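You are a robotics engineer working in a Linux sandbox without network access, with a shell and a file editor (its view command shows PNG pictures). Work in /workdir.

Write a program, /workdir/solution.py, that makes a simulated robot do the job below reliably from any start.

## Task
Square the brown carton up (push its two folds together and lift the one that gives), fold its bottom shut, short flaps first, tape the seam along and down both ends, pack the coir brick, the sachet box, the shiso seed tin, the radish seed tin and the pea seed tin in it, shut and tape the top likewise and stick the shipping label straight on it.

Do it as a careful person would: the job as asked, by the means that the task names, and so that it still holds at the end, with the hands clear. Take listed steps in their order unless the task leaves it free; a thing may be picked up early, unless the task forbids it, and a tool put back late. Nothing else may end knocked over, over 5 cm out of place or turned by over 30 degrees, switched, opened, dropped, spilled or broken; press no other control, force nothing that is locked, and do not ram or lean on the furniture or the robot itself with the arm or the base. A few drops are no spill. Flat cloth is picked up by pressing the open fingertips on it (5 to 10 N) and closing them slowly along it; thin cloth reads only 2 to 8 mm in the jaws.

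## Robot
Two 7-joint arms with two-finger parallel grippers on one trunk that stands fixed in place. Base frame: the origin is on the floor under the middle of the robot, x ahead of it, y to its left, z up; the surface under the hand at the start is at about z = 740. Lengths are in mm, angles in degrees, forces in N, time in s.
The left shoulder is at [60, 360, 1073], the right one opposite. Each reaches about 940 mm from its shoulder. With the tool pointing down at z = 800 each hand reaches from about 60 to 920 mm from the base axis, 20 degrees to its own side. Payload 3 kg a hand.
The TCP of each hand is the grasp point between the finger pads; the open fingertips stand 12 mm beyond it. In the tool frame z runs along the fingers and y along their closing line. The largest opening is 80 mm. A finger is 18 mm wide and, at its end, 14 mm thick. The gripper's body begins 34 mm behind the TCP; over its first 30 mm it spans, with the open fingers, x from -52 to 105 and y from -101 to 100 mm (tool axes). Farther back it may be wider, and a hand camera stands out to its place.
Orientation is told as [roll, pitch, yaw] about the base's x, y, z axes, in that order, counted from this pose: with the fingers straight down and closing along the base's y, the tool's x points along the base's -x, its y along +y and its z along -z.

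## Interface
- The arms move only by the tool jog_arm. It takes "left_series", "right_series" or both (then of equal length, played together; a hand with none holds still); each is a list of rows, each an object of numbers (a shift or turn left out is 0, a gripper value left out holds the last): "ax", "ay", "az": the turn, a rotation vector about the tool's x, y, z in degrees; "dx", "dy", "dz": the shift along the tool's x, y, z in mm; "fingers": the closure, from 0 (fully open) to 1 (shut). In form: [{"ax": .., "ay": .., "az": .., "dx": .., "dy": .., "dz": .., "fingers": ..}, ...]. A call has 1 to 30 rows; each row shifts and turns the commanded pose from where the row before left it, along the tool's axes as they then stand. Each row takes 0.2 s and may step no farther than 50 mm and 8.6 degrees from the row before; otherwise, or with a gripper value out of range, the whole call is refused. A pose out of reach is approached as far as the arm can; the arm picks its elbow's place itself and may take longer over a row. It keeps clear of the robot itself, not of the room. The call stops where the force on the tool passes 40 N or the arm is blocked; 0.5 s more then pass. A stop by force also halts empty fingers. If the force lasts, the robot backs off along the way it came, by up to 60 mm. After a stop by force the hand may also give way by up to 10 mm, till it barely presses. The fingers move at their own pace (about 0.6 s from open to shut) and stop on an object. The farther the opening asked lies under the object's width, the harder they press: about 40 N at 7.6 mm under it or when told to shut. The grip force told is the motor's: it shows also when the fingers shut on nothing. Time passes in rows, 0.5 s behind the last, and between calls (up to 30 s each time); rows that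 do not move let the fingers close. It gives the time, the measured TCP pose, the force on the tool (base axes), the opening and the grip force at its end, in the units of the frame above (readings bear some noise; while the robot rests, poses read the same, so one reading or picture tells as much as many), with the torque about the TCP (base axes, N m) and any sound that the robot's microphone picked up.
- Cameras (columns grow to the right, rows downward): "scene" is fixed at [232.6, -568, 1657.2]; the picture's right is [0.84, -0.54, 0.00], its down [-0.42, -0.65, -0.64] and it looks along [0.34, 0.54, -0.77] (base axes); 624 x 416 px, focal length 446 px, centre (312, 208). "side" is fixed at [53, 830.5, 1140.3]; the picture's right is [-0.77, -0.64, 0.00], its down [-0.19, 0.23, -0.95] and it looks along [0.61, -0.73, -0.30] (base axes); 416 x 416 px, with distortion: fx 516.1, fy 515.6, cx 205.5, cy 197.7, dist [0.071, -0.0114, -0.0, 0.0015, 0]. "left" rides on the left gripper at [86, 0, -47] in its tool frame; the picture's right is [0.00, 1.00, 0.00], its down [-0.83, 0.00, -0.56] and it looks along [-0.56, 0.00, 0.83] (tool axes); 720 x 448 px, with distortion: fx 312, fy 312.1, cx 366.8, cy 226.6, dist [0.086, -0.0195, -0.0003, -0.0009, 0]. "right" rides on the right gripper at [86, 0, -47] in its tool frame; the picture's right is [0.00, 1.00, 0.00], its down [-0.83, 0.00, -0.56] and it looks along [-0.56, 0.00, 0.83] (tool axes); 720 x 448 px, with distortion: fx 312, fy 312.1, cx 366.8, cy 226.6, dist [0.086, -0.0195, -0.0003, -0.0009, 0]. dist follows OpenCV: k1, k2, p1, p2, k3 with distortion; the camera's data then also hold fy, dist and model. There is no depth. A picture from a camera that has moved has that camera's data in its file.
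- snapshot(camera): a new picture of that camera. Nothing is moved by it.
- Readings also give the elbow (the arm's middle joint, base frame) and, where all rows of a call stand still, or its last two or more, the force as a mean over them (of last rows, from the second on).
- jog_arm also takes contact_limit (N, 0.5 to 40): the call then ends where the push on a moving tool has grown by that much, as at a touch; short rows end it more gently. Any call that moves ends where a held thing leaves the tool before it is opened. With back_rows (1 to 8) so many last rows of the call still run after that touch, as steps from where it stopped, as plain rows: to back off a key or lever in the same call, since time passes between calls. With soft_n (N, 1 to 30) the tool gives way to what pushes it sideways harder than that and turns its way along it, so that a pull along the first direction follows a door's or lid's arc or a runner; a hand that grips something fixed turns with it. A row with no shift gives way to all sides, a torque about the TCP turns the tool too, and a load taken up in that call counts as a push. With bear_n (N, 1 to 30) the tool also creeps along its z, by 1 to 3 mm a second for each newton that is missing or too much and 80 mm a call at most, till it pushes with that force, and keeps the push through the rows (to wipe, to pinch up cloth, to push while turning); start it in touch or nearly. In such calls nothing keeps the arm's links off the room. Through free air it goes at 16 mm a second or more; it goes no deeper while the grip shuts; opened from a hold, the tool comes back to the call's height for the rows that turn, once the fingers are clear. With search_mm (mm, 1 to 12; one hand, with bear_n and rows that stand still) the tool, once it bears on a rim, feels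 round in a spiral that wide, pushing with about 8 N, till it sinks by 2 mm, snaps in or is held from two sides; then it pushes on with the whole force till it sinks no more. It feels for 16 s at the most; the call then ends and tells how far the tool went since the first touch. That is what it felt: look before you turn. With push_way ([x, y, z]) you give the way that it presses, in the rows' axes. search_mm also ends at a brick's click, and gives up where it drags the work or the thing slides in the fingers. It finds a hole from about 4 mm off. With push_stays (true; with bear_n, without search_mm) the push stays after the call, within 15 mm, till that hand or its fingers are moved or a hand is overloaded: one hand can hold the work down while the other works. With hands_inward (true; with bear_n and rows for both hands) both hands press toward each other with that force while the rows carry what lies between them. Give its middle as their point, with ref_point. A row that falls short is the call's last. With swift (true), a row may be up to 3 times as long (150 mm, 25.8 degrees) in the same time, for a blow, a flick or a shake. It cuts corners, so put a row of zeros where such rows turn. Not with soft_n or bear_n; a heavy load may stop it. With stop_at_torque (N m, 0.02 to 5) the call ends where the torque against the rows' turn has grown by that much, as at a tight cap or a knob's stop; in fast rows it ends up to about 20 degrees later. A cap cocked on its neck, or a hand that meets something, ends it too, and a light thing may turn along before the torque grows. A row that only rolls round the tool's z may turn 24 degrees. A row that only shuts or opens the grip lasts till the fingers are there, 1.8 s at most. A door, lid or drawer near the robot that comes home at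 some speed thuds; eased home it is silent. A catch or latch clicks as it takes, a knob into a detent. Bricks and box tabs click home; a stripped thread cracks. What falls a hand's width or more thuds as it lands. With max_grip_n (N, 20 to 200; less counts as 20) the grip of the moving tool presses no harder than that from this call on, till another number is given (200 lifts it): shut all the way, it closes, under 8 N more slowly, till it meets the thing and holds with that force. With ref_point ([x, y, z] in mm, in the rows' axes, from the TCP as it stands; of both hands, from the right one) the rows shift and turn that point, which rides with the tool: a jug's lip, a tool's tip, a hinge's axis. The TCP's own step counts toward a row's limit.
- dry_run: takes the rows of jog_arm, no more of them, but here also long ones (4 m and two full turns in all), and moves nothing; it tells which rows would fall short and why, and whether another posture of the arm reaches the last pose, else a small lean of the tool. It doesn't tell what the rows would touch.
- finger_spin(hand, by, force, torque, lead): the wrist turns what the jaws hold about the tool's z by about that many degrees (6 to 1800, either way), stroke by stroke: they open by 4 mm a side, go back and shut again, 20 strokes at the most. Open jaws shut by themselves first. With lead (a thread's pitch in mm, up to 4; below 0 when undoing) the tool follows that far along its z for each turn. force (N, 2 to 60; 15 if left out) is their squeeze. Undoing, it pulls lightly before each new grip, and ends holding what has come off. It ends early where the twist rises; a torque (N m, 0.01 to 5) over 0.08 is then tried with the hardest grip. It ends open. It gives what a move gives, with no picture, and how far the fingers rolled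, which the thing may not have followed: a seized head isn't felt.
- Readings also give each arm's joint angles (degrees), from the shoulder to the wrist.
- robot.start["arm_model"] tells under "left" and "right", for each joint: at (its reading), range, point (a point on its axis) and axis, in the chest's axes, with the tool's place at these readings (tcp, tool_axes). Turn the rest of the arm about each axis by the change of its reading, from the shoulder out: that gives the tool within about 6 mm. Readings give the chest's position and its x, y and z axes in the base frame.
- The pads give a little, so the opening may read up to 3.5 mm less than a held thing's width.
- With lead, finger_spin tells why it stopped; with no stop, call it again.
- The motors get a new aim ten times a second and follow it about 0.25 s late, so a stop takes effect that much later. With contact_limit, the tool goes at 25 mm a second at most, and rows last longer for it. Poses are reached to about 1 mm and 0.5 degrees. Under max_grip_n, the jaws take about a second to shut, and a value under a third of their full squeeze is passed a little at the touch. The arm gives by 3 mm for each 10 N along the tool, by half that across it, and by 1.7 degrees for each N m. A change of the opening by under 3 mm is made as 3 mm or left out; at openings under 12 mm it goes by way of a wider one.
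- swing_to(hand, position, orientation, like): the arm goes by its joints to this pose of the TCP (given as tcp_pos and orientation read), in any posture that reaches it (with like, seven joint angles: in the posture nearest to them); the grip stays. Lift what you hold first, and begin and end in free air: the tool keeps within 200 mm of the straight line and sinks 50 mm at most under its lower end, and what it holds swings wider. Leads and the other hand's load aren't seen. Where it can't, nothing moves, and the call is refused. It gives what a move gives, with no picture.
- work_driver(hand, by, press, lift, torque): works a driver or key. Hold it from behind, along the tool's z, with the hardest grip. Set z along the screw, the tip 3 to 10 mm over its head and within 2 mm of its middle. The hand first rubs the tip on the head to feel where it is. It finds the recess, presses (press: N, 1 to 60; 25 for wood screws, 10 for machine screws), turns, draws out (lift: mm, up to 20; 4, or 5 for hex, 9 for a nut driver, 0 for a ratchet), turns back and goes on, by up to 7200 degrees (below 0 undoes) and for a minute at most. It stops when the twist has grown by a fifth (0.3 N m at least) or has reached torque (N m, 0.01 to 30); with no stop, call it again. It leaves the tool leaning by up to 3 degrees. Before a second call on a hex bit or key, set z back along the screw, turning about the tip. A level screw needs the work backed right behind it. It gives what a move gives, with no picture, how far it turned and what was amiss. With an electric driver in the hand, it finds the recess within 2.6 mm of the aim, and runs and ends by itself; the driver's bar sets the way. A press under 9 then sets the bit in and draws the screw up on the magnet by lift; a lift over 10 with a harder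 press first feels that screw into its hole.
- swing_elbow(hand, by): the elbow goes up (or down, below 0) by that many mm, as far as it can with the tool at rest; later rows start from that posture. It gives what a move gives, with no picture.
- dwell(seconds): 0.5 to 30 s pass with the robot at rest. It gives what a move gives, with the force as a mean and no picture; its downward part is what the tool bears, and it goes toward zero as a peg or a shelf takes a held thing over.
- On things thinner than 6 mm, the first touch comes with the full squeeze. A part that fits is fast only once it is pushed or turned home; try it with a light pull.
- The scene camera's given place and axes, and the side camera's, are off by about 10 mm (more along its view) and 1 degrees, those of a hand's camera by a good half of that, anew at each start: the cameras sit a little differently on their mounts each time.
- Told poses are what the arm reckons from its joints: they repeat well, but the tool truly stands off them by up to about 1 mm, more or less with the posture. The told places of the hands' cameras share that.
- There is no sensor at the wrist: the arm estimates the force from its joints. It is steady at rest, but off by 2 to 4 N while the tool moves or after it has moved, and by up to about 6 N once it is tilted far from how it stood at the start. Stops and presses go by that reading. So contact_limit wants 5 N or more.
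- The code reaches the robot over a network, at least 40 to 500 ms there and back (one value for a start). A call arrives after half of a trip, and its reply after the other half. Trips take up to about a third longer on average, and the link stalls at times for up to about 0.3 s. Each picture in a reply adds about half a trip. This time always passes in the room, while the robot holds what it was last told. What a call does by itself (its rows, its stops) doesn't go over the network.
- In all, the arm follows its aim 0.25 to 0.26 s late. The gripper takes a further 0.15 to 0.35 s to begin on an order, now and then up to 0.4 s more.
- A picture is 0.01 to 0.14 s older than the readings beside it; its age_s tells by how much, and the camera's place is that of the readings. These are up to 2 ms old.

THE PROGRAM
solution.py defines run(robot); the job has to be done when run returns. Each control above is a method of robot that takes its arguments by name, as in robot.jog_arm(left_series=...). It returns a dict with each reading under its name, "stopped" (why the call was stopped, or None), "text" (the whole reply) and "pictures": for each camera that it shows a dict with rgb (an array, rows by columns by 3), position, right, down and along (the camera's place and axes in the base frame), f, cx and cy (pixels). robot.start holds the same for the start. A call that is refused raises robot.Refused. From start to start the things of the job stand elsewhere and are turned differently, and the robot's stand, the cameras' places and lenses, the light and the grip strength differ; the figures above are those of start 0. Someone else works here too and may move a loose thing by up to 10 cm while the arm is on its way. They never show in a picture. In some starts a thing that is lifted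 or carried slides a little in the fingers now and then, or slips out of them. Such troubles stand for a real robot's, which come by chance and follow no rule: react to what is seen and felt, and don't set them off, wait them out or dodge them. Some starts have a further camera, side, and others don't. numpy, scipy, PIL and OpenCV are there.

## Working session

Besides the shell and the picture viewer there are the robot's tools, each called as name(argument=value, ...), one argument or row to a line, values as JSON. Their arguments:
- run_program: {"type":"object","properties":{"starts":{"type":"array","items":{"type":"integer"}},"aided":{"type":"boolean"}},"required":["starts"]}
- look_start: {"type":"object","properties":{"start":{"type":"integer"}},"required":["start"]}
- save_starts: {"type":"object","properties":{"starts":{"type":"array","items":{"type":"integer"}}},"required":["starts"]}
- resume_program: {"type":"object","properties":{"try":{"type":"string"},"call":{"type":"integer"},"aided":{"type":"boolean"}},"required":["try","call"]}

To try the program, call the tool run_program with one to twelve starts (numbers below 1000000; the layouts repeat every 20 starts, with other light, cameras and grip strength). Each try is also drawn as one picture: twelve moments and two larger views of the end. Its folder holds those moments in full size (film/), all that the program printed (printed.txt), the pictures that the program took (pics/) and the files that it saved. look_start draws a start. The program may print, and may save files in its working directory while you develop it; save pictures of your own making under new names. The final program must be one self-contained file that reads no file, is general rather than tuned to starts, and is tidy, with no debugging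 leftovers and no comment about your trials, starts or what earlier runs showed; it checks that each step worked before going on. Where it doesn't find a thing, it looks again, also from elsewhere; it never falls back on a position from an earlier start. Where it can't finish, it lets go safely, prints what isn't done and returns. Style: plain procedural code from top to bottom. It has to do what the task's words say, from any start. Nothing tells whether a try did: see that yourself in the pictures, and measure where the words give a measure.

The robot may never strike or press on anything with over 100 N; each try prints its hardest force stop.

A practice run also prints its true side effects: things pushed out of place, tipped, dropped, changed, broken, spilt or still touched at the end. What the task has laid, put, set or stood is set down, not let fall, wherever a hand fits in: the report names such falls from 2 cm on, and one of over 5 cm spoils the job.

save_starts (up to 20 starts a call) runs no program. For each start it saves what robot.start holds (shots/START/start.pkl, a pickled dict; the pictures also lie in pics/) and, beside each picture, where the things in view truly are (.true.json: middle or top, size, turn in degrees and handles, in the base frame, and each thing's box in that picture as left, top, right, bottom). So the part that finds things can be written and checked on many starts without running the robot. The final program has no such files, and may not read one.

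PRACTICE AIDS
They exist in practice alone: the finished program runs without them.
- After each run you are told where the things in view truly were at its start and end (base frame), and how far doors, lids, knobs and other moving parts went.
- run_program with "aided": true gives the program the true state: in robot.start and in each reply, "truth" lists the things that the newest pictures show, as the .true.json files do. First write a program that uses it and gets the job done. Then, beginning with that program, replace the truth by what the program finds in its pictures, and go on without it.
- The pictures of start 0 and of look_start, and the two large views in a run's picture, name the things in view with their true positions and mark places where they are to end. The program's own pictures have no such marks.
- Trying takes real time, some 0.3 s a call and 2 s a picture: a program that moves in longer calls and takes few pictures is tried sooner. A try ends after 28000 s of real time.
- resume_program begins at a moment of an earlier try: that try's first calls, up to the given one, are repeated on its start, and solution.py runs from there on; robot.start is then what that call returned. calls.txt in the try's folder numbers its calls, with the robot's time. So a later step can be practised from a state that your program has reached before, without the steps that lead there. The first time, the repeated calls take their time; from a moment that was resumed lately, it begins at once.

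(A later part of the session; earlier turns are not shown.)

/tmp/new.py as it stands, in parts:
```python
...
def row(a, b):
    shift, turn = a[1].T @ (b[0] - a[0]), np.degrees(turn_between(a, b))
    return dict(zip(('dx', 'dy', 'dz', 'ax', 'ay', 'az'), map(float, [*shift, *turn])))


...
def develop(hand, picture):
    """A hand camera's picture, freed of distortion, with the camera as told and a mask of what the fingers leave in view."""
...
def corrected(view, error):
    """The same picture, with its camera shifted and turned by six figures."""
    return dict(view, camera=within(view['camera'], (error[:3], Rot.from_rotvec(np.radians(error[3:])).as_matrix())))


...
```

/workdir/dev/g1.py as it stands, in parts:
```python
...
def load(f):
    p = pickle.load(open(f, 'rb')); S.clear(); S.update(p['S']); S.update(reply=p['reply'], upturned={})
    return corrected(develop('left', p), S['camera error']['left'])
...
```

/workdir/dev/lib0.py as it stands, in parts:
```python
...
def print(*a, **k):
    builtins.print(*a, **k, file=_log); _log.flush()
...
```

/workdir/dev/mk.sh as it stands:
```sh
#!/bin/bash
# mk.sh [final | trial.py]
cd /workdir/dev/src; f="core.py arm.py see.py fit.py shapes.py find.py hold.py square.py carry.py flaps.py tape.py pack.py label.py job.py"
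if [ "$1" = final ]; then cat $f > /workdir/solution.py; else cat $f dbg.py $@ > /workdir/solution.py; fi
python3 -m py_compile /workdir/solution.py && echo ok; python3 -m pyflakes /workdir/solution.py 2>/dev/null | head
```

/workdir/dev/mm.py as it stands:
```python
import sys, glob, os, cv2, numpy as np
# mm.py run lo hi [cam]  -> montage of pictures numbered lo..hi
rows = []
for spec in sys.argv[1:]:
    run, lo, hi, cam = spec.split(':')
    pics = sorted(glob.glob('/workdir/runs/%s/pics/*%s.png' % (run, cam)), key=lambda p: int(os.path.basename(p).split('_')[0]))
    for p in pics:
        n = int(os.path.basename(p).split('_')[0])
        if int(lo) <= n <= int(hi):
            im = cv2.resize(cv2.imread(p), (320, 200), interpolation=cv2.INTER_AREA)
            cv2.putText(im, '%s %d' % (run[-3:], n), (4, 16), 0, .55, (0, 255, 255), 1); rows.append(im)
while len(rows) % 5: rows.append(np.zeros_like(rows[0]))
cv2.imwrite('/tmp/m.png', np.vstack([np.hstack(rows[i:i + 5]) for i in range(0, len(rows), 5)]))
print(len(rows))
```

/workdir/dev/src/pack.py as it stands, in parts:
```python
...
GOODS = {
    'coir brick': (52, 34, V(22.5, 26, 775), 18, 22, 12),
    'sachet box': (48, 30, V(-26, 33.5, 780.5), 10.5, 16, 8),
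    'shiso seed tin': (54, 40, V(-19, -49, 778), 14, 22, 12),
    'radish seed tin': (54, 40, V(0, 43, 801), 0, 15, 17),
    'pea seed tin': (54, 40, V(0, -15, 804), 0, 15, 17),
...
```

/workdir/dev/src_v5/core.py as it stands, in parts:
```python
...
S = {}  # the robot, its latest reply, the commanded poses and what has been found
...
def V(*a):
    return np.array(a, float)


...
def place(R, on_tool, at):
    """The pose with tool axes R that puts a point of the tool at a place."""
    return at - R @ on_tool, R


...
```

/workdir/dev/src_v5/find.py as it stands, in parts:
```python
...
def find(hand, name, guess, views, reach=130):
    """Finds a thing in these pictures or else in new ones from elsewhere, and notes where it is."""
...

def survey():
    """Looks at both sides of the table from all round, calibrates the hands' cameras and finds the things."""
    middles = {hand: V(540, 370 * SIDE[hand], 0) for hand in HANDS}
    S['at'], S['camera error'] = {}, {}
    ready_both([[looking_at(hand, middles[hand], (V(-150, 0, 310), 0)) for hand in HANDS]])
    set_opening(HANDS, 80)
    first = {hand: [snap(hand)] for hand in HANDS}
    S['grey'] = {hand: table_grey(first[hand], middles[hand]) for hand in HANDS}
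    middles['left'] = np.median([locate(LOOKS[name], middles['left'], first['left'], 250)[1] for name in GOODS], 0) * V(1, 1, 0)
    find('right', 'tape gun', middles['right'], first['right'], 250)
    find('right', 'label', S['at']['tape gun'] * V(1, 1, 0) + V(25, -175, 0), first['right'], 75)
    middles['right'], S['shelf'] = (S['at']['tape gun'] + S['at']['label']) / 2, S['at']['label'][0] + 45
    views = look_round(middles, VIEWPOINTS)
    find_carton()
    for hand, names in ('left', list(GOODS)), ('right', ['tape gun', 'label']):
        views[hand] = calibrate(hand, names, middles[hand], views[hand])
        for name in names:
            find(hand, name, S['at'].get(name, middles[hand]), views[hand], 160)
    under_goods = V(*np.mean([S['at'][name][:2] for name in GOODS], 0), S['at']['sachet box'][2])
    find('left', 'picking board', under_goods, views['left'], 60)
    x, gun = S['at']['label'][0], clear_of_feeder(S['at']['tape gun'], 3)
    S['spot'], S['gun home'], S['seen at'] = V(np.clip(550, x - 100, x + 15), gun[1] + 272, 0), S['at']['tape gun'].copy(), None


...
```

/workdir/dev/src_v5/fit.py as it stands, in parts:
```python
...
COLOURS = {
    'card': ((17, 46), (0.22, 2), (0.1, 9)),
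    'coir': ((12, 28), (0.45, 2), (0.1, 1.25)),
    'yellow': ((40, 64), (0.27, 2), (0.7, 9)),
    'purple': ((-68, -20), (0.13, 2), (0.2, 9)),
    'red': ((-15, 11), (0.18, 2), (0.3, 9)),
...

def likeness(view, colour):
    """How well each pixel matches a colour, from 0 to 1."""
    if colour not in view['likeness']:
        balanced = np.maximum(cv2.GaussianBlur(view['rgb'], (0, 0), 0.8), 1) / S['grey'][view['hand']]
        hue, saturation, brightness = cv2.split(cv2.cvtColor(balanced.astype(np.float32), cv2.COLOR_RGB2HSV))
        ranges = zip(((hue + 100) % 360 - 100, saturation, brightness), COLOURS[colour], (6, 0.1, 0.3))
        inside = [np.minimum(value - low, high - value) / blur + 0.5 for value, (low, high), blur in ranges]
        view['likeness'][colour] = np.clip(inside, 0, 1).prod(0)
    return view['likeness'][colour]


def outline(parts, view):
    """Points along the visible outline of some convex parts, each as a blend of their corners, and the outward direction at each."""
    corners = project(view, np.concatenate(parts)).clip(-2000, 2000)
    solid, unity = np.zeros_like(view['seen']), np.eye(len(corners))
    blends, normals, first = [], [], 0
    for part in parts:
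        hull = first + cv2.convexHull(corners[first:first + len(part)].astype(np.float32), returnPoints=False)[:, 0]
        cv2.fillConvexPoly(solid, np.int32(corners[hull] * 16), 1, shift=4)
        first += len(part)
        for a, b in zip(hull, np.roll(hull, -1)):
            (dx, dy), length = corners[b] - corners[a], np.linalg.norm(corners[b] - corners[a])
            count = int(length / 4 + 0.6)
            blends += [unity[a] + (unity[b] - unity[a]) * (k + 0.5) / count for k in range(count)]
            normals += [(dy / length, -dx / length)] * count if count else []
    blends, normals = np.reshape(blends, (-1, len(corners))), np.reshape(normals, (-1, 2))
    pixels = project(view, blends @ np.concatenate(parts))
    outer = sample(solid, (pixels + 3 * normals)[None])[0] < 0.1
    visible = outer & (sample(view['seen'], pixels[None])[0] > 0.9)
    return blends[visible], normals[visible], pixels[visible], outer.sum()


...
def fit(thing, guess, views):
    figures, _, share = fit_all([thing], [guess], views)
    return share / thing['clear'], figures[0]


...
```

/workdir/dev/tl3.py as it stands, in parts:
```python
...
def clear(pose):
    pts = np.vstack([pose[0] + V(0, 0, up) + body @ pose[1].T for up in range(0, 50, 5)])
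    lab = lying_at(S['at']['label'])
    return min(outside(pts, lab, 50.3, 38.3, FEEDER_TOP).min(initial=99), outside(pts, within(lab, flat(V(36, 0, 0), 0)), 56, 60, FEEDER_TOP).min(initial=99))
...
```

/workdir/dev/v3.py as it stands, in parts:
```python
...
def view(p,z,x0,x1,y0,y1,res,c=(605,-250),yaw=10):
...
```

View /tmp/m.png

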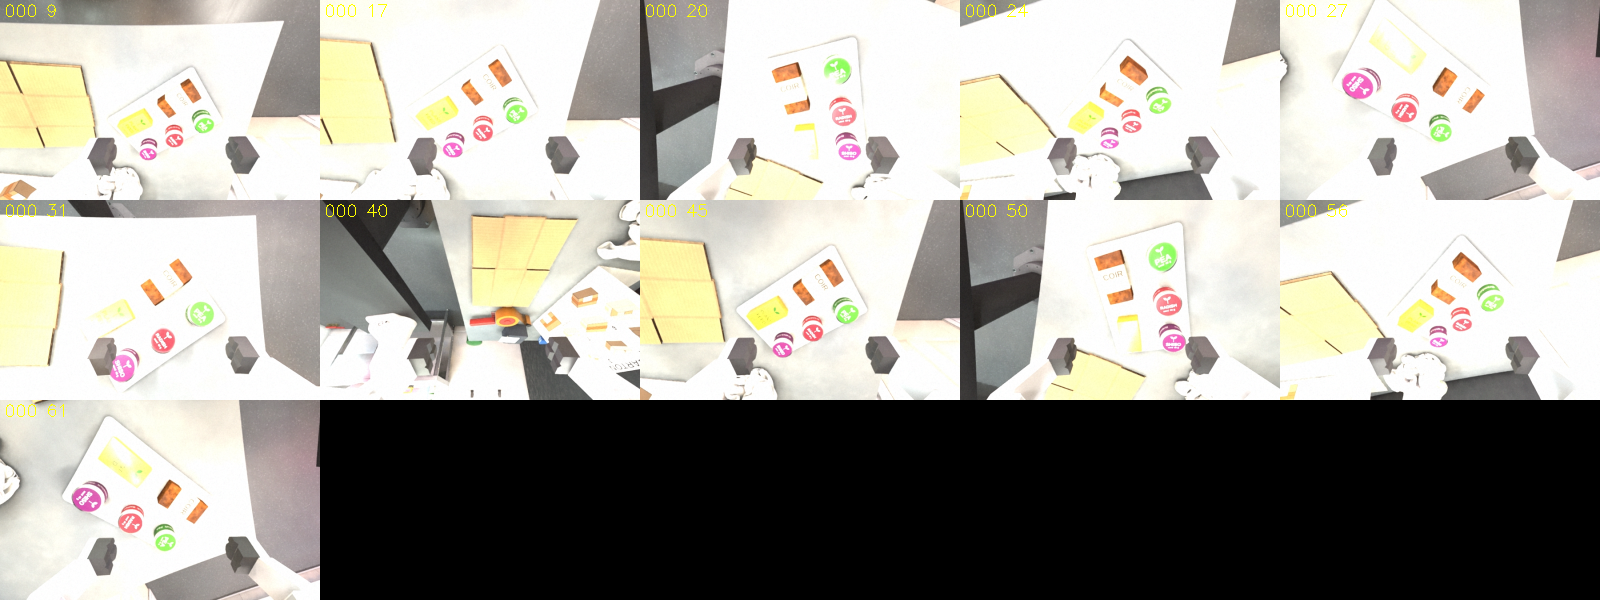

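```bash
cd /workdir; cat > dev/g5.py <<'EOF'
import glob, cv2, numpy as np, os
rows = {}
for d in glob.glob('/workdir/runs/*_start*') + glob.glob('/workdir/shots/*'):
    s = int(os.path.basename(d).split('start')[-1])
    if s in rows: continue
    ims = [cv2.imread(f) for cam in ('left', 'right') for f in glob.glob(d + '/pics/000_%s.png' % cam)]
    if len(ims) == 2: rows[s] = [(np.median(im[60:300, 150:570]), (im[60:300, 150:570].min(2) > 245).mean()) for im in ims]
print(len(rows))
order = sorted(rows, key=lambda s: -max(rows[s][0][0], rows[s][1][0]))
for s in order[:10] + order[-4:]: print(s, np.round(rows[s], 2).tolist())
print(np.percentile([r[0][0] for r in rows.values()], [0, 5, 25, 50, 75, 95, 100]))
EOF
python3 dev/g5.py; python3 dev/mm.py 157_start1000:0:42:right 157_start1000:0:0:scene 157_start1000:0:0:left; cat runs/157_start1000/pics/000_left.json | head -c 900
```

```text
131
34 [[186.0, 0.06], [134.0, 0.0]]
16 [[158.0, 0.0], [122.0, 0.0]]
213 [[157.0, 0.0], [137.0, 0.0]]
711 [[149.0, 0.01], [157.0, 0.0]]
30 [[156.0, 0.03], [135.0, 0.0]]
917 [[124.0, 0.0], [153.0, 0.0]]
207 [[146.0, 0.0], [152.0, 0.01]]
1000 [[151.0, 0.15], [134.0, 0.0]]
209 [[108.0, 0.0], [149.0, 0.0]]
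114 [[121.0, 0.0], [149.0, 0.03]]
912 [[97.0, 0.0], [90.0, 0.0]]
1001 [[97.0, 0.0], [93.0, 0.0]]
100 [[96.0, 0.0], [62.0, 0.0]]
10 [[93.0, 0.0], [92.0, 0.0]]
[ 49.   84.  102.  112.  124.5 147.5 186. ]
10
{"position": [200.1, 713.9, 1029.0], "right": [-0.0046, 1.0, 0.0004], "down": [0.8257, 0.0035, 0.5641], "along": [0.5641, 0.003, -0.8258], "f": 312.0, "cx": 366.8, "cy": 226.6, "fy": 312.1, "dist": [0.086, -0.0195, -0.0003, -0.0009, 0], "model": "radial", "age_s": 0.03}
```

View /tmp/m.png

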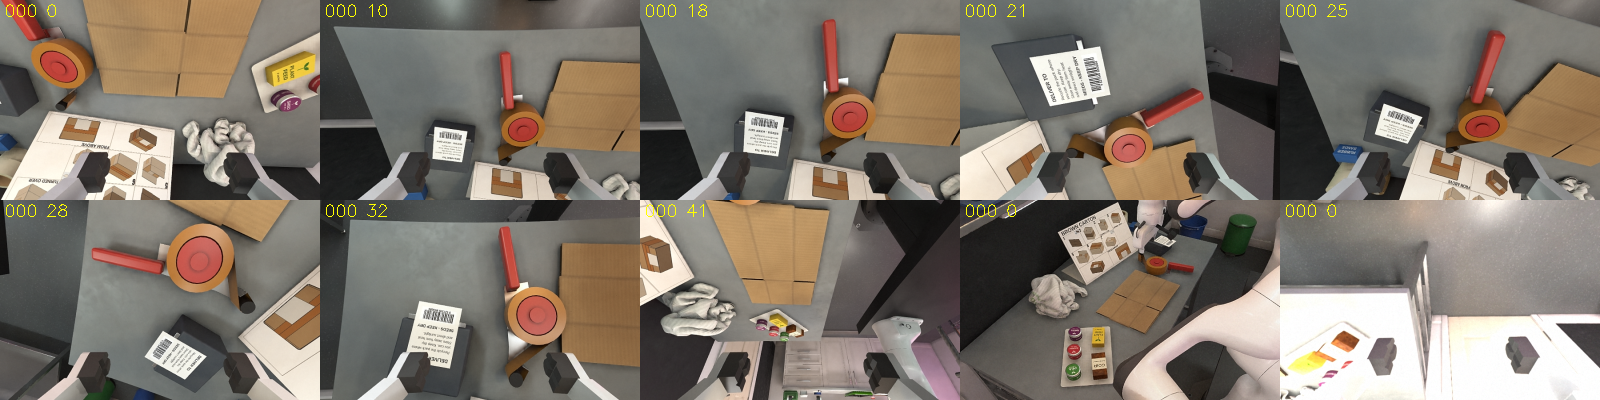

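```bash
cd /workdir; cat > dev/g6.py <<'EOF'
import glob, cv2, numpy as np, os, json
def pics(d, cam): return sorted(glob.glob(d + '/pics/*_%s.png' % cam), key=lambda p: int(os.path.basename(p).split('_')[0]))
print([(os.path.basename(p)[:3], int(np.median(cv2.imread(p)[40:120, 250:480]))) for p in pics('/workdir/runs/157_start1000', 'left')])
rows = {}
for d in sorted(glob.glob('/workdir/runs/1[2345]*_start*')):
    s = int(d.split('start')[-1])
    if s in rows or len(pics(d, 'left')) < 8 or not os.path.exists(d + '/calls.txt') or len(open(d + '/calls.txt').readlines()) < 200: continue
    if int(os.path.basename(pics(d, 'left')[1]).split('_')[0]) > 20: continue
    rows[s] = [int(np.median(cv2.imread(pics(d, cam)[1])[70:300, 100:620])) for cam in ('left', 'right')] + [json.load(open(d + '/pics/000_%s.json' % cam))['position'] for cam in ('left', 'right')]
print(len(rows))
for k in (0, 1):
    print(np.percentile([r[k] for r in rows.values()], [0, 5, 25, 50, 75, 95, 100]))
    for s in sorted(rows, key=lambda s: -rows[s][k])[:6]: print('  ', s, rows[s][k], rows[s][2 + k])
print([(s, r[0], r[2]) for s, r in rows.items() if s % 20 == 0])
EOF
python3 dev/g6.py
```

```text
[('000', 159), ('009', 246), ('017', 255), ('020', 255), ('024', 255), ('027', 255), ('031', 255), ('040', 218), ('045', 248), ('050', 254), ('056', 255), ('061', 252), ('066', 254), ('076', 254), ('083', 255), ('087', 254), ('090', 253), ('094', 255), ('097', 254), ('105', 236), ('110', 253), ('114', 254), ('119', 239), ('124', 221), ('131', 252), ('140', 239), ('148', 253), ('151', 246), ('154', 249), ('158', 246), ('161', 255), ('174', 245), ('179', 254), ('183', 253), ('187', 254), ('192', 255), ('196', 255), ('205', 252), ('213', 255), ('216', 254), ('219', 254), ('222', 254), ('226', 255), ('233',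 253), ('238', 255), ('242', 255), ('246', 246), ('251', 255), ('255', 255)]
75
[ 89.   96.7 107.  114.  128.  147.3 252. ]
   1000 252 [200.1, 713.9, 1029.0]
   606 151 [407.6, 455.5, 1049.0]
   530 148 [284.0, 355.6, 1123.9]
   805 148 [393.3, 427.1, 1126.6]
   902 147 [425.9, 459.8, 1099.1]
   711 146 [332.5, 307.2, 1099.4]
[ 83.   90.   98.  108.  117.5 130.6 142. ]
   807 142 [515.4, 14.4, 1098.0]
   1014 141 [397.3, -43.5, 1072.2]
   524 140 [399.6, -7.6, 1122.0]
   917 132 [395.8, -59.1, 1052.8]
   1009 130 [541.1, -216.6, 1026.2]
   1016 129 [511.1, 11.5, 1031.5]
[(520, 128, [405.3, 328.7, 1093.4]), (700, 113, [416.0, 438.2, 1084.6]), (820, 109, [389.9, 309.2, 1114.3]), (1000, 252, [200.1, 713.9, 1029.0])]
```

```bash
cd /workdir/dev; grep -n "likeness(\|'white'\|'pale'\|'card'\|orange\|'rgb'\|picking board\|off_board" src/{square,carry,tape,label,hold,flaps}.py | cut -c1-190; sed -n '/^def taped_share/,/^$/p;/^def half_is_taped/,/^$/p' src/tape.py; sed -n 38,98p src/label.py; python3 - <<'EOF'
import cv2, numpy as np
for n, pts in (('009', [(90, 200), (305, 268), (200, 120), (400, 280)]), ('020', [(280, 410), (372, 300), (338, 160)]), ('024', [(90, 360), (288, 258)]), ('027', [(262, 95)]), ('031', [(60, 230), (250, 268)]), ('040', [(420, 100), (420, 190)])):
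    im = cv2.imread('/workdir/runs/157_start1000/pics/%s_left.png' % n)
    print(n, [np.median(im[y - 3:y + 4, x - 3:x + 4].reshape(-1, 3), 0)[::-1].astype(int).tolist() for x, y in pts])
EOF
```

```text
src/square.py:28:    """The mm that the flat carton's left fold, and the fingers beside it, keep from the picking board."""
src/square.py:30:    return off_board(at + np.vstack([fold, fingers])).min()
src/tape.py:65:        marks = zip(fallen(GUN_MARKS, 0, 0, heading, *rest), ('red', 'red to orange', 'red to orange'), (2, 2, 1))
src/tape.py:66:        return sum(weight * sample(likeness(view, colour) * view['seen'], project(view, grid[:, None] + points)).mean(1)
src/tape.py:76:    look = dict(shape=lambda *figures: fallen(GUN_PARTS, *figures), colour='red to orange', clear=0.55,
src/tape.py:275:    colours = np.log(np.maximum([sample(cv2.GaussianBlur(view['rgb'], (0, 0), 0.8), project(view, points)) for view in views], 1))
src/label.py:97:    quality, figures = locate(rigid('white', 0.95, 24, LABEL + V(0, 0, S['top'])), V(*patch[0][:2], S['heading']), S['views'], 40)
def taped_share(line, views):
    """The share of a line on the carton, given in its axes, that shows redder than the card to either side."""
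    points = S['centre'] + (line[:, None] + np.outer((-44, -34, -17, -8, 44, 34, 17, 8), (0, 1, 0))) @ Rz(S['heading']).T
    colours = np.log(np.maximum([sample(cv2.GaussianBlur(view['rgb'], (0, 0), 0.8), project(view, points)) for view in views], 1))
    redness = (colours[..., 0] - colours[..., 1]).reshape(len(views), -1, 2, 2).mean(3)
    return ((redness[..., 1] - redness[..., 0]).max(0) > 0.04).mean()

def half_is_taped():
    return (flaps(LONG).min() > 60 and taped_share(block(range(0, 101, 10), (0,), (S['top'],)), S['views']) > 0.9
            and taped_share(block((HALF_LENGTH,), (0,), S['top'] - V(10, 20, 30, 40)), S['views'][1:]) > 0.7)



def slide_of_label(patch, along, up):
    """Sees with the left hand's camera how the label, pinched over this place, lies in the right hand."""
    def shape(x, y, heading, slope):
        return [laid([LABEL], 41 + x, y, heading)[0] @ (axes @ Ry(slope)).T + at]

    at, axes = within(patch, flat(V(along, 0, up), 0))
    held = dict(LOOKS['label'], spread=V(8, 8, 10, 4), shape=shape)
    for pose in (dab(patch, 95, 0, 150, 20), dab(patch, 130, 30, 170, 30)):
        ready('left', [pose, dab(patch, 34, 0, 0, 20)])
        settle()
        quality, figures = locate(held, V(0, 0, 0, 53), [snap('left')], 20)
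        if quality > 0.5:
            return figures[:3]
    S['pinching'] = False
    raise Trouble('the label is not in the fingers')


def lay_label(patch):
    """Lays the label on the carton, pins it there with the left hand and draws the right hand's fingers off it."""
    arc = [(50 - 85 * cosd(slope), 85 * sind(slope)) for slope in (53, 46, 39, 32, 28)]
    first = pinch(patch, *arc[0])
    ready('right', [raised(first, 90)] + [pinch(patch, *at) for at in arc] + [pinch(patch, *arc[-1], 40)])
    go('right', raised(first, 30), mm=20)
    slide = slide_of_label(patch, arc[0][0], arc[0][1] + 30)
    go('right', raised(pinch(patch, *arc[0], 0, slide), 10), mm=10, deg=4)
    go('right', *[pinch(patch, *at, 0, slide) for at in arc], mm=3)
    go('left', dab(patch, 80, 0, 110, 20), dab(patch, 40, 0, 25, 20), opening=0, mm=20)
    go('left', dab(patch, 36, 0, -3, 20), mm=3)
    set_opening(['right'], 14)
    S['pinching'] = False
    go('right', pinch(patch, *arc[-1], 40, slide), mm=3)
    go('right', raised(S['right'], 100))
    withdraw('right')
    go('left', dab(patch, 36, 0, 15, 20), mm=8)


def label_patch():
    return within(find_carton(), flat(V(0, -34, S['top'] - 0.5), 0))


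def stick_label():
    """Takes the label to the carton and dabs it down all over with the left hand's fingertips."""
    set_carton(LABELLING)
    patch = label_patch()
    if not S['pinching']:
        peel_label()
    lay_label(patch)
    for along in (36, 12, -12, -36):
        for across in (0, -24, 24):
            go('left', dab(patch, along, across, 6), mm=15)
            go('left', *[dab(patch, along, across, -2.5)] * 2, mm=2.2)
            go('left', dab(patch, along, across, 8), mm=8)
    go('left', dab(patch, 0, 0, 120))


def is_labelled():
    patch = label_patch()
    quality, figures = locate(rigid('white', 0.95, 24, LABEL + V(0, 0, S['top'])), V(*patch[0][:2], S['heading']), S['views'], 40)
    return quality > FITS and abs(figures[2] - S['heading']) < 5
009 [[254, 249, 166], [253, 254, 158], [255, 255, 241], [255, 224, 215]]
020 [[255, 254, 211], [255, 255, 255], [214, 133, 90]]
024 [[254, 254, 255], [254, 255, 151]]
027 [[255, 254, 255]]
031 [[255, 255, 199], [255, 255, 243]]
040 [[255, 237, 161], [254, 255, 178]]
```

```bash
cd /workdir/dev; cat > /tmp/e.py <<'EOF'
import os; os.chdir('/workdir/dev')
def rep(f, old, new):
    p = open(f).read(); assert p.count(old) == 1, old
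    open(f, 'w').write(p.replace(old, new))
p = open('src/fit.py').read()
a, b = p.index("\n\ndef likeness(view, colour):"), p.index("def outline(parts, view):")
open('src/fit.py', 'w').write(p[:a] + '''# The same for the pixels whose red is burnt out, where a camera is overexposed: there card turns yellow and yellow fades.
BURNT_COLOURS = {
    'card': ((17, 68), (0.11, 2), (0, 9)),
    'yellow': ((48, 68), (0.13, 2), (0, 9)),
    'white': ((-999, 999), (-1, 0.1), (0, 9)),
    'pale': ((-999, 999), (-1, 0.1), (0, 9)),
}


def likeness(view, colour):
    """How well each pixel matches a colour, from 0 to 1."""
    def match(bounds):
        ranges = zip(((hue + 100) % 360 - 100, saturation, brightness), bounds, (6, 0.1, 0.3))
        return np.clip([np.minimum(value - low, high - value) / blur + 0.5 for value, (low, high), blur in ranges], 0, 1).prod(0)

    if colour not in view['likeness']:
        rgb, grey = np.maximum(cv2.GaussianBlur(view['rgb'], (0, 0), 0.8), 1), S['grey'][view['hand']]
        hue, saturation, brightness = cv2.split(cv2.cvtColor((rgb / grey).astype(np.float32), cv2.COLOR_RGB2HSV))
        view['likeness'][colour] = match(COLOURS[colour])
        if colour in BURNT_COLOURS and grey.mean() > 165:
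            np.copyto(view['likeness'][colour], match(BURNT_COLOURS[colour]), where=rgb[..., 0] > 245)
    return view['likeness'][colour]


''' + p[b:])
rep('src/find.py', '''    under_goods = V(*np.mean([S['at'][name][:2] for name in GOODS], 0), S['at']['sachet box'][2])
    find('left', 'picking board', under_goods, views['left'], 60)
''', '''    find_board(views['left'])
''')
rep('src/find.py', '''def survey():''', '''def find_board(views):
    """Finds the picking board under the goods. Where glare hides its edges, the goods alone tell its place."""
    S['at']['picking board'] = V(*np.mean([S['at'][name][:2] for name in GOODS], 0), S['at']['sachet box'][2])
    with suppress(Trouble):
        find('left', 'picking board', S['at']['picking board'], views, 60)


def survey():''')
EOF
python3 /tmp/e.py
cat > src/t3.py <<'EOF'
_achieve = achieve
def achieve(done, action, tries=4): _achieve(done, action, min(tries, 2))
EOF
./mk.sh t3.py
```

```text
ok
```

run_program(
  starts=[1000],
  aided=true,
)

```text
start 1000: the program ran to its end; ended at 1284 s after 738 calls; force stops 0; side effects: none; picture: runs/158_start1000/film.png
truly, at the start (base frame, mm): brown carton middle [589.0, 55.0, 742.0], turned -93.0 degrees; coir brick middle [550.0, 404.0, 763.0], turned 35.0 degrees; brown carton inside top [545.0, 57.0, 818.0], turned -93.0 degrees; sachet box middle [625.0, 286.0, 761.0], turned 28.0 degrees; shiso seed tin middle [716.0, 318.0, 766.0], turned 24.0 degrees; radish seed tin middle [667.0, 395.0, 766.0], turned 34.0 degrees; pea seed tin middle [617.0, 473.0, 766.0], turned 44.0 degrees; shipping label middle [639.0, -456.0, 815.0], turned -101.0 degrees; brown carton back wall middle [580.0, -95.0, 751.0], turned to 178.0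 degrees (shut 90.0, open 0.0); brown carton back bottom flap middle [492.0, -89.0, 751.0], turned to 0.0 degrees (shut 90.0, open 0.0); brown carton back top flap middle [669.0, -100.0, 751.0], turned to 0.0 degrees (shut 90.0, open 0.0); brown carton left wall middle [591.0, 90.0, 748.0], turned to 2.0 degrees (shut 90.0, open 0.0); brown carton front bottom flap middle [501.0, 60.0, 742.0], turned to 0.0 degrees (shut 90.0, open 0.0); brown carton left bottom flap middle [507.0, 95.0, 748.0], turned to 0.0 degrees (shut 90.0, open 0.0); brown carton front top flap middle [678.0, 49.0, 742.0], turned to 0.0 degrees (shut 90.0, open 0.0); brown carton left top flap middle [676.0, 85.0, 748.0], turned to 0.0 degrees (shut 90.0, open 0.0)
truly, at the end (base frame, mm): brown carton middle [493.0, -60.0, 792.0], turned 131.0 degrees; coir brick middle [516.0, -7.0, 763.0], turned 131.0 degrees; brown carton inside top [551.0, -9.0, 748.0], turned 131.0 degrees; sachet box middle [547.0, -53.0, 761.0], turned 132.0 degrees; shiso seed tin middle [600.0, 6.0, 766.0], turned -27.0 degrees; radish seed tin middle [519.0, -41.0, 798.0], turned 32.0 degrees; pea seed tin middle [560.0, -1.0, 803.0], turned 44.0 degrees; shipping label middle [639.0, -456.0, 815.0], turned -101.0 degrees; brown carton front top flap middle [466.0, -84.0, 857.0], turned to -67.8 degrees (shut 90.0, open 0.0); brown carton back top flap middle [633.0, 66.0, 858.0], turned to -66.8 degrees (shut 90.0, open 0.0); brown carton right top flap middle [502.0, 47.0, 838.0], turned to 92.3 degrees (shut 90.0, open 0.0); brown carton left top flap middle [599.0, -64.0, 838.0], turned to 92.2 degrees (shut 90.0, open 0.0); red tape gun middle [573.0, -285.0, 769.0], turned 8.0 degrees; brown carton right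 wall middle [476.0, 75.0, 792.0], turned to 89.2 degrees (shut 90.0, open 0.0); brown carton left wall middle [624.0, -93.0, 792.0], turned to 89.2 degrees (shut 90.0, open 0.0); brown carton back wall middle [607.0, 43.0, 792.0], turned to 90.8 degrees (shut 90.0, open 0.0)
truly, parts that move: brown carton back wall turns from 90 (shut) to 0 (open) degrees: 178 at the start, 45 to 178 on the way, 90.8 at the end; brown carton back bottom flap turns from 90 (shut) to 0 (open) degrees: 0 at the start, -90.1 to 90.3 on the way, 90 at the end; brown carton back top flap turns from 90 (shut) to 0 (open) degrees: 0 at the start, -117.1 to 1.8 on the way, -66.8 at the end; brown carton left wall turns from 90 (shut) to 0 (open) degrees: 2 at the start, 2 to 135 on the way, 89.2 at the end; brown carton front bottom flap turns from 90 (shut) to 0 (open) degrees: 0 at the start, -88.4 to 90.3 on the way, 90 at the end; brown carton left bottom flap turns from 90 (shut) to 0 (open) degrees: 0 at the start, 0 to 146.1 on the way, 89.7 at the end; brown carton front top flap turns from 90 (shut) to 0 (open) degrees: 0 at the start, -118.6 to 1.8 on the way, -67.8 at the end; brown carton left top flap turns from 90 (shut) to 0 (open) degrees: 0 at the start, -125.4 to 153.2 on the way, 92.2 at the end
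Stopped, because it did not work out in 2 tries. Not done: folding its top, taping its top, sticking the label on.
```

```bash
cd /workdir; grep -v "stopped in row.*changed by\|felt\|tight" runs/158_*/log.txt | cut -c1-170 | head -120
```

```text
#0 survey t=0
 #9 found tape gun q 0.99 [ 575.2 -284.9    8.6] err [ 1.2  2.1 -0.4]
 #9 found label q 1.05 [ 638.5 -453.6  -11. ] err [-0.5  2.4 -0. ]
 #36 carton flat [583.7 -14.7  -3.4] true [589.0, 55.0, 742.0] -93.0/0 
 #36 calibrated [-8.3  8.3 -5.3 -0.4  0.7  0.6] 0.43
 #36 found coir brick q 0.94 [550.3 404.8  35.9] err [0.3 0.8 0.9]
 #36 found sachet box q 0.91 [627.1 287.3  28.8] err [2.1 1.3 0.8]
 #36 found shiso seed tin q 1.02 [719.3 320.    0.4] err [3.3 2.  0. ]
 #36 found radish seed tin q 0.96 [669.7 397.4  -0.8] err [2.7 2.4 0. ]
 #36 found pea seed tin q 1.03 [619.1 474.4   0.2] err [2.1 1.4 0. ]
 #36 calibrated [-2.2 -0.7 -0.3 -0.  -0.1 -0.2] 0.54
 #36 found tape gun q 0.97 [ 574.7 -286.9    8.9] err [ 0.7  0.1 -0.1]
 #36 found label q 1.04 [ 639.8 -456.3  -10.7] err [ 0.8 -0.3  0.3]
 #39 found picking board q 0.63 [625.4 371.5  33. ] err [-0.6  1.5  1. ]
#46 low tube 0.11
#46 carton flat [586.2 -20.   -3.5] true [589.0, 55.0, 742.0] -93.0/0 
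#46 square_up t=67
 #46 lay_sheet_straight t=67
 #62 carton flat [552.   -0.1  -0.3] true [551.0, 75.0, 742.0] -90.0/0 
#85 low flat 0.16
#85 carton tube [551.7  59.6   0.1  15.9] true [551.0, 122.0, 848.0] -90.0/73 
#85 stand_bottom_up t=140
#109 low tube 0.30
#109 carton bottom up [549.4 -14.6   1.1   2.8  -2.8   0.1  -0.5   0.2] true [550.0, 61.0, 866.0] -180.0/90 
#109 swivel -50 t=190
#128 carton bottom up [550.6 -11.8 -48.9   3.1   3.    1.1  -0.4   0.4] true [610.0, 33.0, 866.0] 130.0/90 
#128 splay_flaps slice(0, 2, None) -90 t=219
#144 carton bottom up [552.4  -7.8 -48.6   3.2 -49.9 -50.4  -0.4  -0.9] true [612.0, 37.0, 866.0] 131.0/90 baB=-51 frB=-50
#144 fold_short_flaps t=250
#161 carton bottom up [554.2  -7.3 -47.3   1.6 -49.8 -51.   88.3  88.3] true [611.0, 41.0, 866.0] 132.0/90 baB=-51 frB=-50 leB=85 riB=87
#161 fold_long_flaps t=282
 #161 raise_flaps slice(0, 2, None) 90 t=282
#180 carton bottom up [553.3  -3.9 -47.1   0.5  47.7  48.   88.3  88.3] true [609.0, 46.0, 866.0] 132.0/90 baB=48 frB=46 leB=87 riB=87
#180 tape_half t=320
 #195 found tape gun q 1.04 [ 574.3 -287.3    8.9] err [ 0.3 -0.3 -0.1]
 #198 close look red q 0.62 [ 2.1 -0.1 -0.1]
#242 carton bottom up [553.6  -2.9 -47.1   0.3  90.   90.   88.4  88.2] true [609.0, 46.0, 866.0] 132.0/90 baB=90 frB=90 leB=90 riB=90
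#242 swivel 40 t=439
#262 carton bottom up [541.7 -21.1  40.5  -0.2  90.   89.2  83.8  88.2] true [491.0, 38.0, 866.0] -141.0/90 baB=90 frB=90 leB=90 riB=90
#262 swivel 130 t=474
#280 carton bottom up [535.  -26.2 -48.8   0.3  88.9  90.   84.1  84. ] true [474.0, -77.0, 866.0] -50.0/90 baB=90 frB=90 leB=90 riB=90
#280 taped share 0.27
#280 tape_half t=504
 #280 swivel -50 t=504
 #298 carton bottom up [548.6 -12.8 -48.7   0.2  88.9  90.   84.   84.3] true [487.0, -64.0, 866.0] -49.0/90 baB=90 frB=90 leB=90 riB=90
 #311 found tape gun q 1.05 [ 574.  -286.1    8.6] err [ 0.  -0.1 -0.4]
 #314 close look red q 0.63 [ 2.  -0.  -0.2]
#361 carton bottom up [548.5 -12.9 -48.7   0.5  88.3  88.   84.2  84.8] true [487.0, -64.0, 866.0] -49.0/90 baB=90 frB=90 leB=90 riB=90
#361 stand_on_end t=650
 #361 swivel 0 t=650
 #380 carton bottom up [552.7 -14.5  -0.3   1.6  84.8  82.4  84.4  84.5] true [549.0, -92.0, 866.0] -1.0/90 baB=90 frB=90 leB=90 riB=90
#404 low bottom up 0.42
#404 carton on end [503.7   7.4  -1.2] true [539.0, -72.0, 853.0] 90.0/89 baB=90 frB=90 leB=90
#404 stand_upright t=722
#423 low on end 0.43
#423 carton upright [548.9 -12.8   0.6   0.2   2.1   1.    0.2   0.1] true [548.0, -91.0, 792.0] 180.0/90 
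#423 swivel -50 t=765
#444 carton upright [549.7 -10.7 -49.1  -0.5   2.9   1.6   0.7   0.6] true [489.0, -63.0, 792.0] 130.0/90 
#444 splay_flaps slice(0, 2, None) -120 t=797
#463 carton upright [552.4 -10.8 -48.6  -0.9 -68.4 -69.1   0.4   0.6] true [493.0, -63.0, 792.0] 131.0/90 baT=-67 frT=-68
#463 splay_flaps slice(2, 4, None) -127.5 t=834
#480 low upright 0.56
#486 low upright 0.74
#486 carton upright [552.8 -10.5 -49.1  -0.8  13.5 -68.1 -73.3 -70.9] true [493.0, -62.0, 792.0] 131.0/90 baT=-67 frT=-68 leT=-72 riT=-73
#486 pack coir brick t=872
 #491 found coir brick q 1.02 [549.7 404.7  35.8] err [-0.3  0.7  0.8]
 #496 close look coir q 1.01 [-0.  -0.5  0. ]
 #510 in carton True [('coir', [26.0, 26.0, 763.0], 6)]
#510 pack sachet box t=910
 #517 carton upright [552.3 -11.7 -49.1  -0.9   7.8 -68.2 -73.8 -69.7] true [493.0, -63.0, 792.0] 131.0/90 baT=-67 frT=-68 leT=-72 riT=-73
 #522 found sachet box q 0.84 [625.4 287.1  28.7] err [0.4 1.1 0.7]
 #527 close look yellow q 0.88 [-0.6 -0.5  0.1]
 #541 in carton True [('coir', [30.0, 25.0, 763.0], 6), ('sach', [-25.0, 34.0, 762.0], 7)]
#541 pack shiso seed tin t=960
 #548 carton upright [549.4  -8.1 -49.1  -0.9 -68.  -68.5 -73.7 -70.2] true [490.0, -60.0, 792.0] 131.0/90 baT=-67 frT=-68 leT=-72 riT=-73
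 #553 found shiso seed tin q 0.89 [716.6 318.3   0.8] err [0.6 0.3 0. ]
 #558 close look purple q 0.81 [-57.5  10.7   1. ]
 #558 TROUBLE the shiso seed tin has been moved [('pack', 1817), ('take', 895), ('look_closely', 875)] L [717.4 313.9 830.1] [ 0.8  2.4 -0.3] R [ 532.3 -241.7 1075. ] [ 0
#559 let_go t=985
#561 recover shiso seed tin t=990
 #568 low upright 0.75
 #568 carton upright [549.   -8.4 -49.2  -0.8   7.9 -68.1 -73.9 -69.9] true [490.0, -60.0, 792.0] 131.0/90 baT=-67 frT=-68 leT=-72 riT=-73
 #572 in carton False [('coir', [26.0, 25.0, 763.0], 6), ('sach', [-30.0, 33.0, 762.0], 7)]
 #585 stray upright [662.2 330.2  -1. ] q 1.65 true {'centre': [659.0, 328.0, 766.0], 'yaw': 29.0, 'tilt': 0} local [-182.2  307.1    0. ]
#585 pack shiso seed tin t=1021
 #592 carton upright [549.4  -8.3 -49.2  -0.9 -68.1 -68.5 -73.7 -70.1] true [490.0, -60.0, 792.0] 131.0/90 baT=-67 frT=-68 leT=-72 riT=-73
 #599 found shiso seed tin q 0.96 [660.4 329.1  -0.5] err [1.4 1.1 0. ]
 #604 close look purple q 1.05 [-0.7 -0.7 -0.6]
 #618 in carton True [('coir', [25.0, 23.0, 763.0], 6), ('sach', [-30.0, 32.0, 762.0], 7), ('shis', [-22.0, -49.0, 766.0], 6)]
#618 pack radish seed tin t=1073
 #625 low upright 0.75
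 #625 carton upright [551.1  -6.9 -48.3  -1.    8.8 -68.4 -73.6 -70. ] true [492.0, -59.0, 792.0] 132.0/90 baT=-67 frT=-68 leT=-72 riT=-73
 #630 found radish seed tin q 1.05 [669.1 396.6  -0.5] err [2.1 1.6 0. ]
 #635 close look red q 1.11 [ 0.   0.4 -2.2]
 #649 in carton True [('coir', [26.0, 25.0, 763.0], 6), ('sach', [-30.0, 34.0, 762.0], 7), ('shis', [-22.0, -46.0, 766.0], 6), ('radi', [-2.0, 47.0, 798.0], 5)]
#649 pack pea seed tin t=1122
 #656 carton upright [551.2  -6.8 -48.3  -0.9   8.7 -68.3 -73.7 -70.2] true [492.0, -59.0, 792.0] 132.0/90 baT=-67 frT=-68 leT=-72 riT=-73
 #661 found pea seed tin q 0.97 [619.2 473.6   0.5] err [2.2 0.6 0. ]
 #666 close look green q 1.09 [ 0.1  0.4 -0.6]
 #680 in carton True [('coir', [26.0, 25.0, 763.0], 6), ('sach', [-30.0, 34.0, 761.0], 7), ('shis', [-21.0, -45.0, 766.0], 6), ('radi', [-2.0, 47.0, 798.0], 5), ('pea ', 
#687 carton upright [551.1  -6.8 -48.3  -0.9   8.5 -68.3 -73.7 -70.1] true [492.0, -59.0, 792.0] 132.0/90 baT=-67 frT=-68 leT=-72 riT=-73
#687 raise_flaps slice(2, 4, None) 8 t=1184
#703 carton upright [552.3  -8.3 -48.4  -1.1 -68.1 -68.2 -15.  -13.1] true [493.0, -60.0, 792.0] 131.0/90 baT=-67 frT=-68 leT=-12 riT=-13
#703 fold_short_flaps t=1215
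#721 low upright 0.65
#721 carton upright [552.4  -7.9 -48.6  -1.1   8.3 -68.4  90.   26.3] true [493.0, -60.0, 792.0] 131.0/90 baT=-67 frT=-68 leT=89 riT=88
#721 fold_short_flaps t=1249
#738 low upright 0.65
#738 carton upright [552.2  -8.  -48.6  -1.3   8.6 -68.4  90.   25.9] true [493.0, -60.0, 792.0] 131.0/90 baT=-67 frT=-68 leT=92 riT=92
#738 let_go t=1283
#738 END t=1283 cpu 73
```

```bash
cd /workdir/dev; ./mk.sh final; cat > g7.py <<'EOF'
import sys, glob, pickle, numpy as np, cv2, shutil
shutil.copy('/workdir/solution.py', '/tmp/new.py'); sys.path.insert(0, '/tmp')
from new import *
np.set_printoptions(precision=0, suppress=True, linewidth=200)
def pair(f):
    n = int(f.split('/p')[-1][:4]); views = []
    for hand, g in (('left', f), ('right', glob.glob(f.split('/p0')[0].split('/p1')[0] + '/p%04dr*' % (n + 1))[0])):
        p = pickle.load(open(g, 'rb')); S.clear(); S.update(p['S']); S.update(reply=p['reply'], upturned={})
        views.append(corrected(develop(hand, p), S['camera error'].get(hand, np.zeros(6))))
    return views
if __name__ == '__main__':
    rows = []
    for n in (686, 720):
        views = pair(glob.glob('/workdir/runs/158_start1000/p%04dl*' % n)[0]); row = []
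        for v in views:
            row.append(np.clip(v['rgb'], 0, 255).astype(np.uint8)[:330, 160:560, ::-1])
            row.append(cv2.cvtColor((255 * likeness(v, 'card')).astype(np.uint8), cv2.COLOR_GRAY2BGR)[:330, 160:560])
        rows.append(np.hstack(row))
    cv2.imwrite('/tmp/m.png', np.vstack(rows))
EOF
python3 g7.py
```

```text
ok
```

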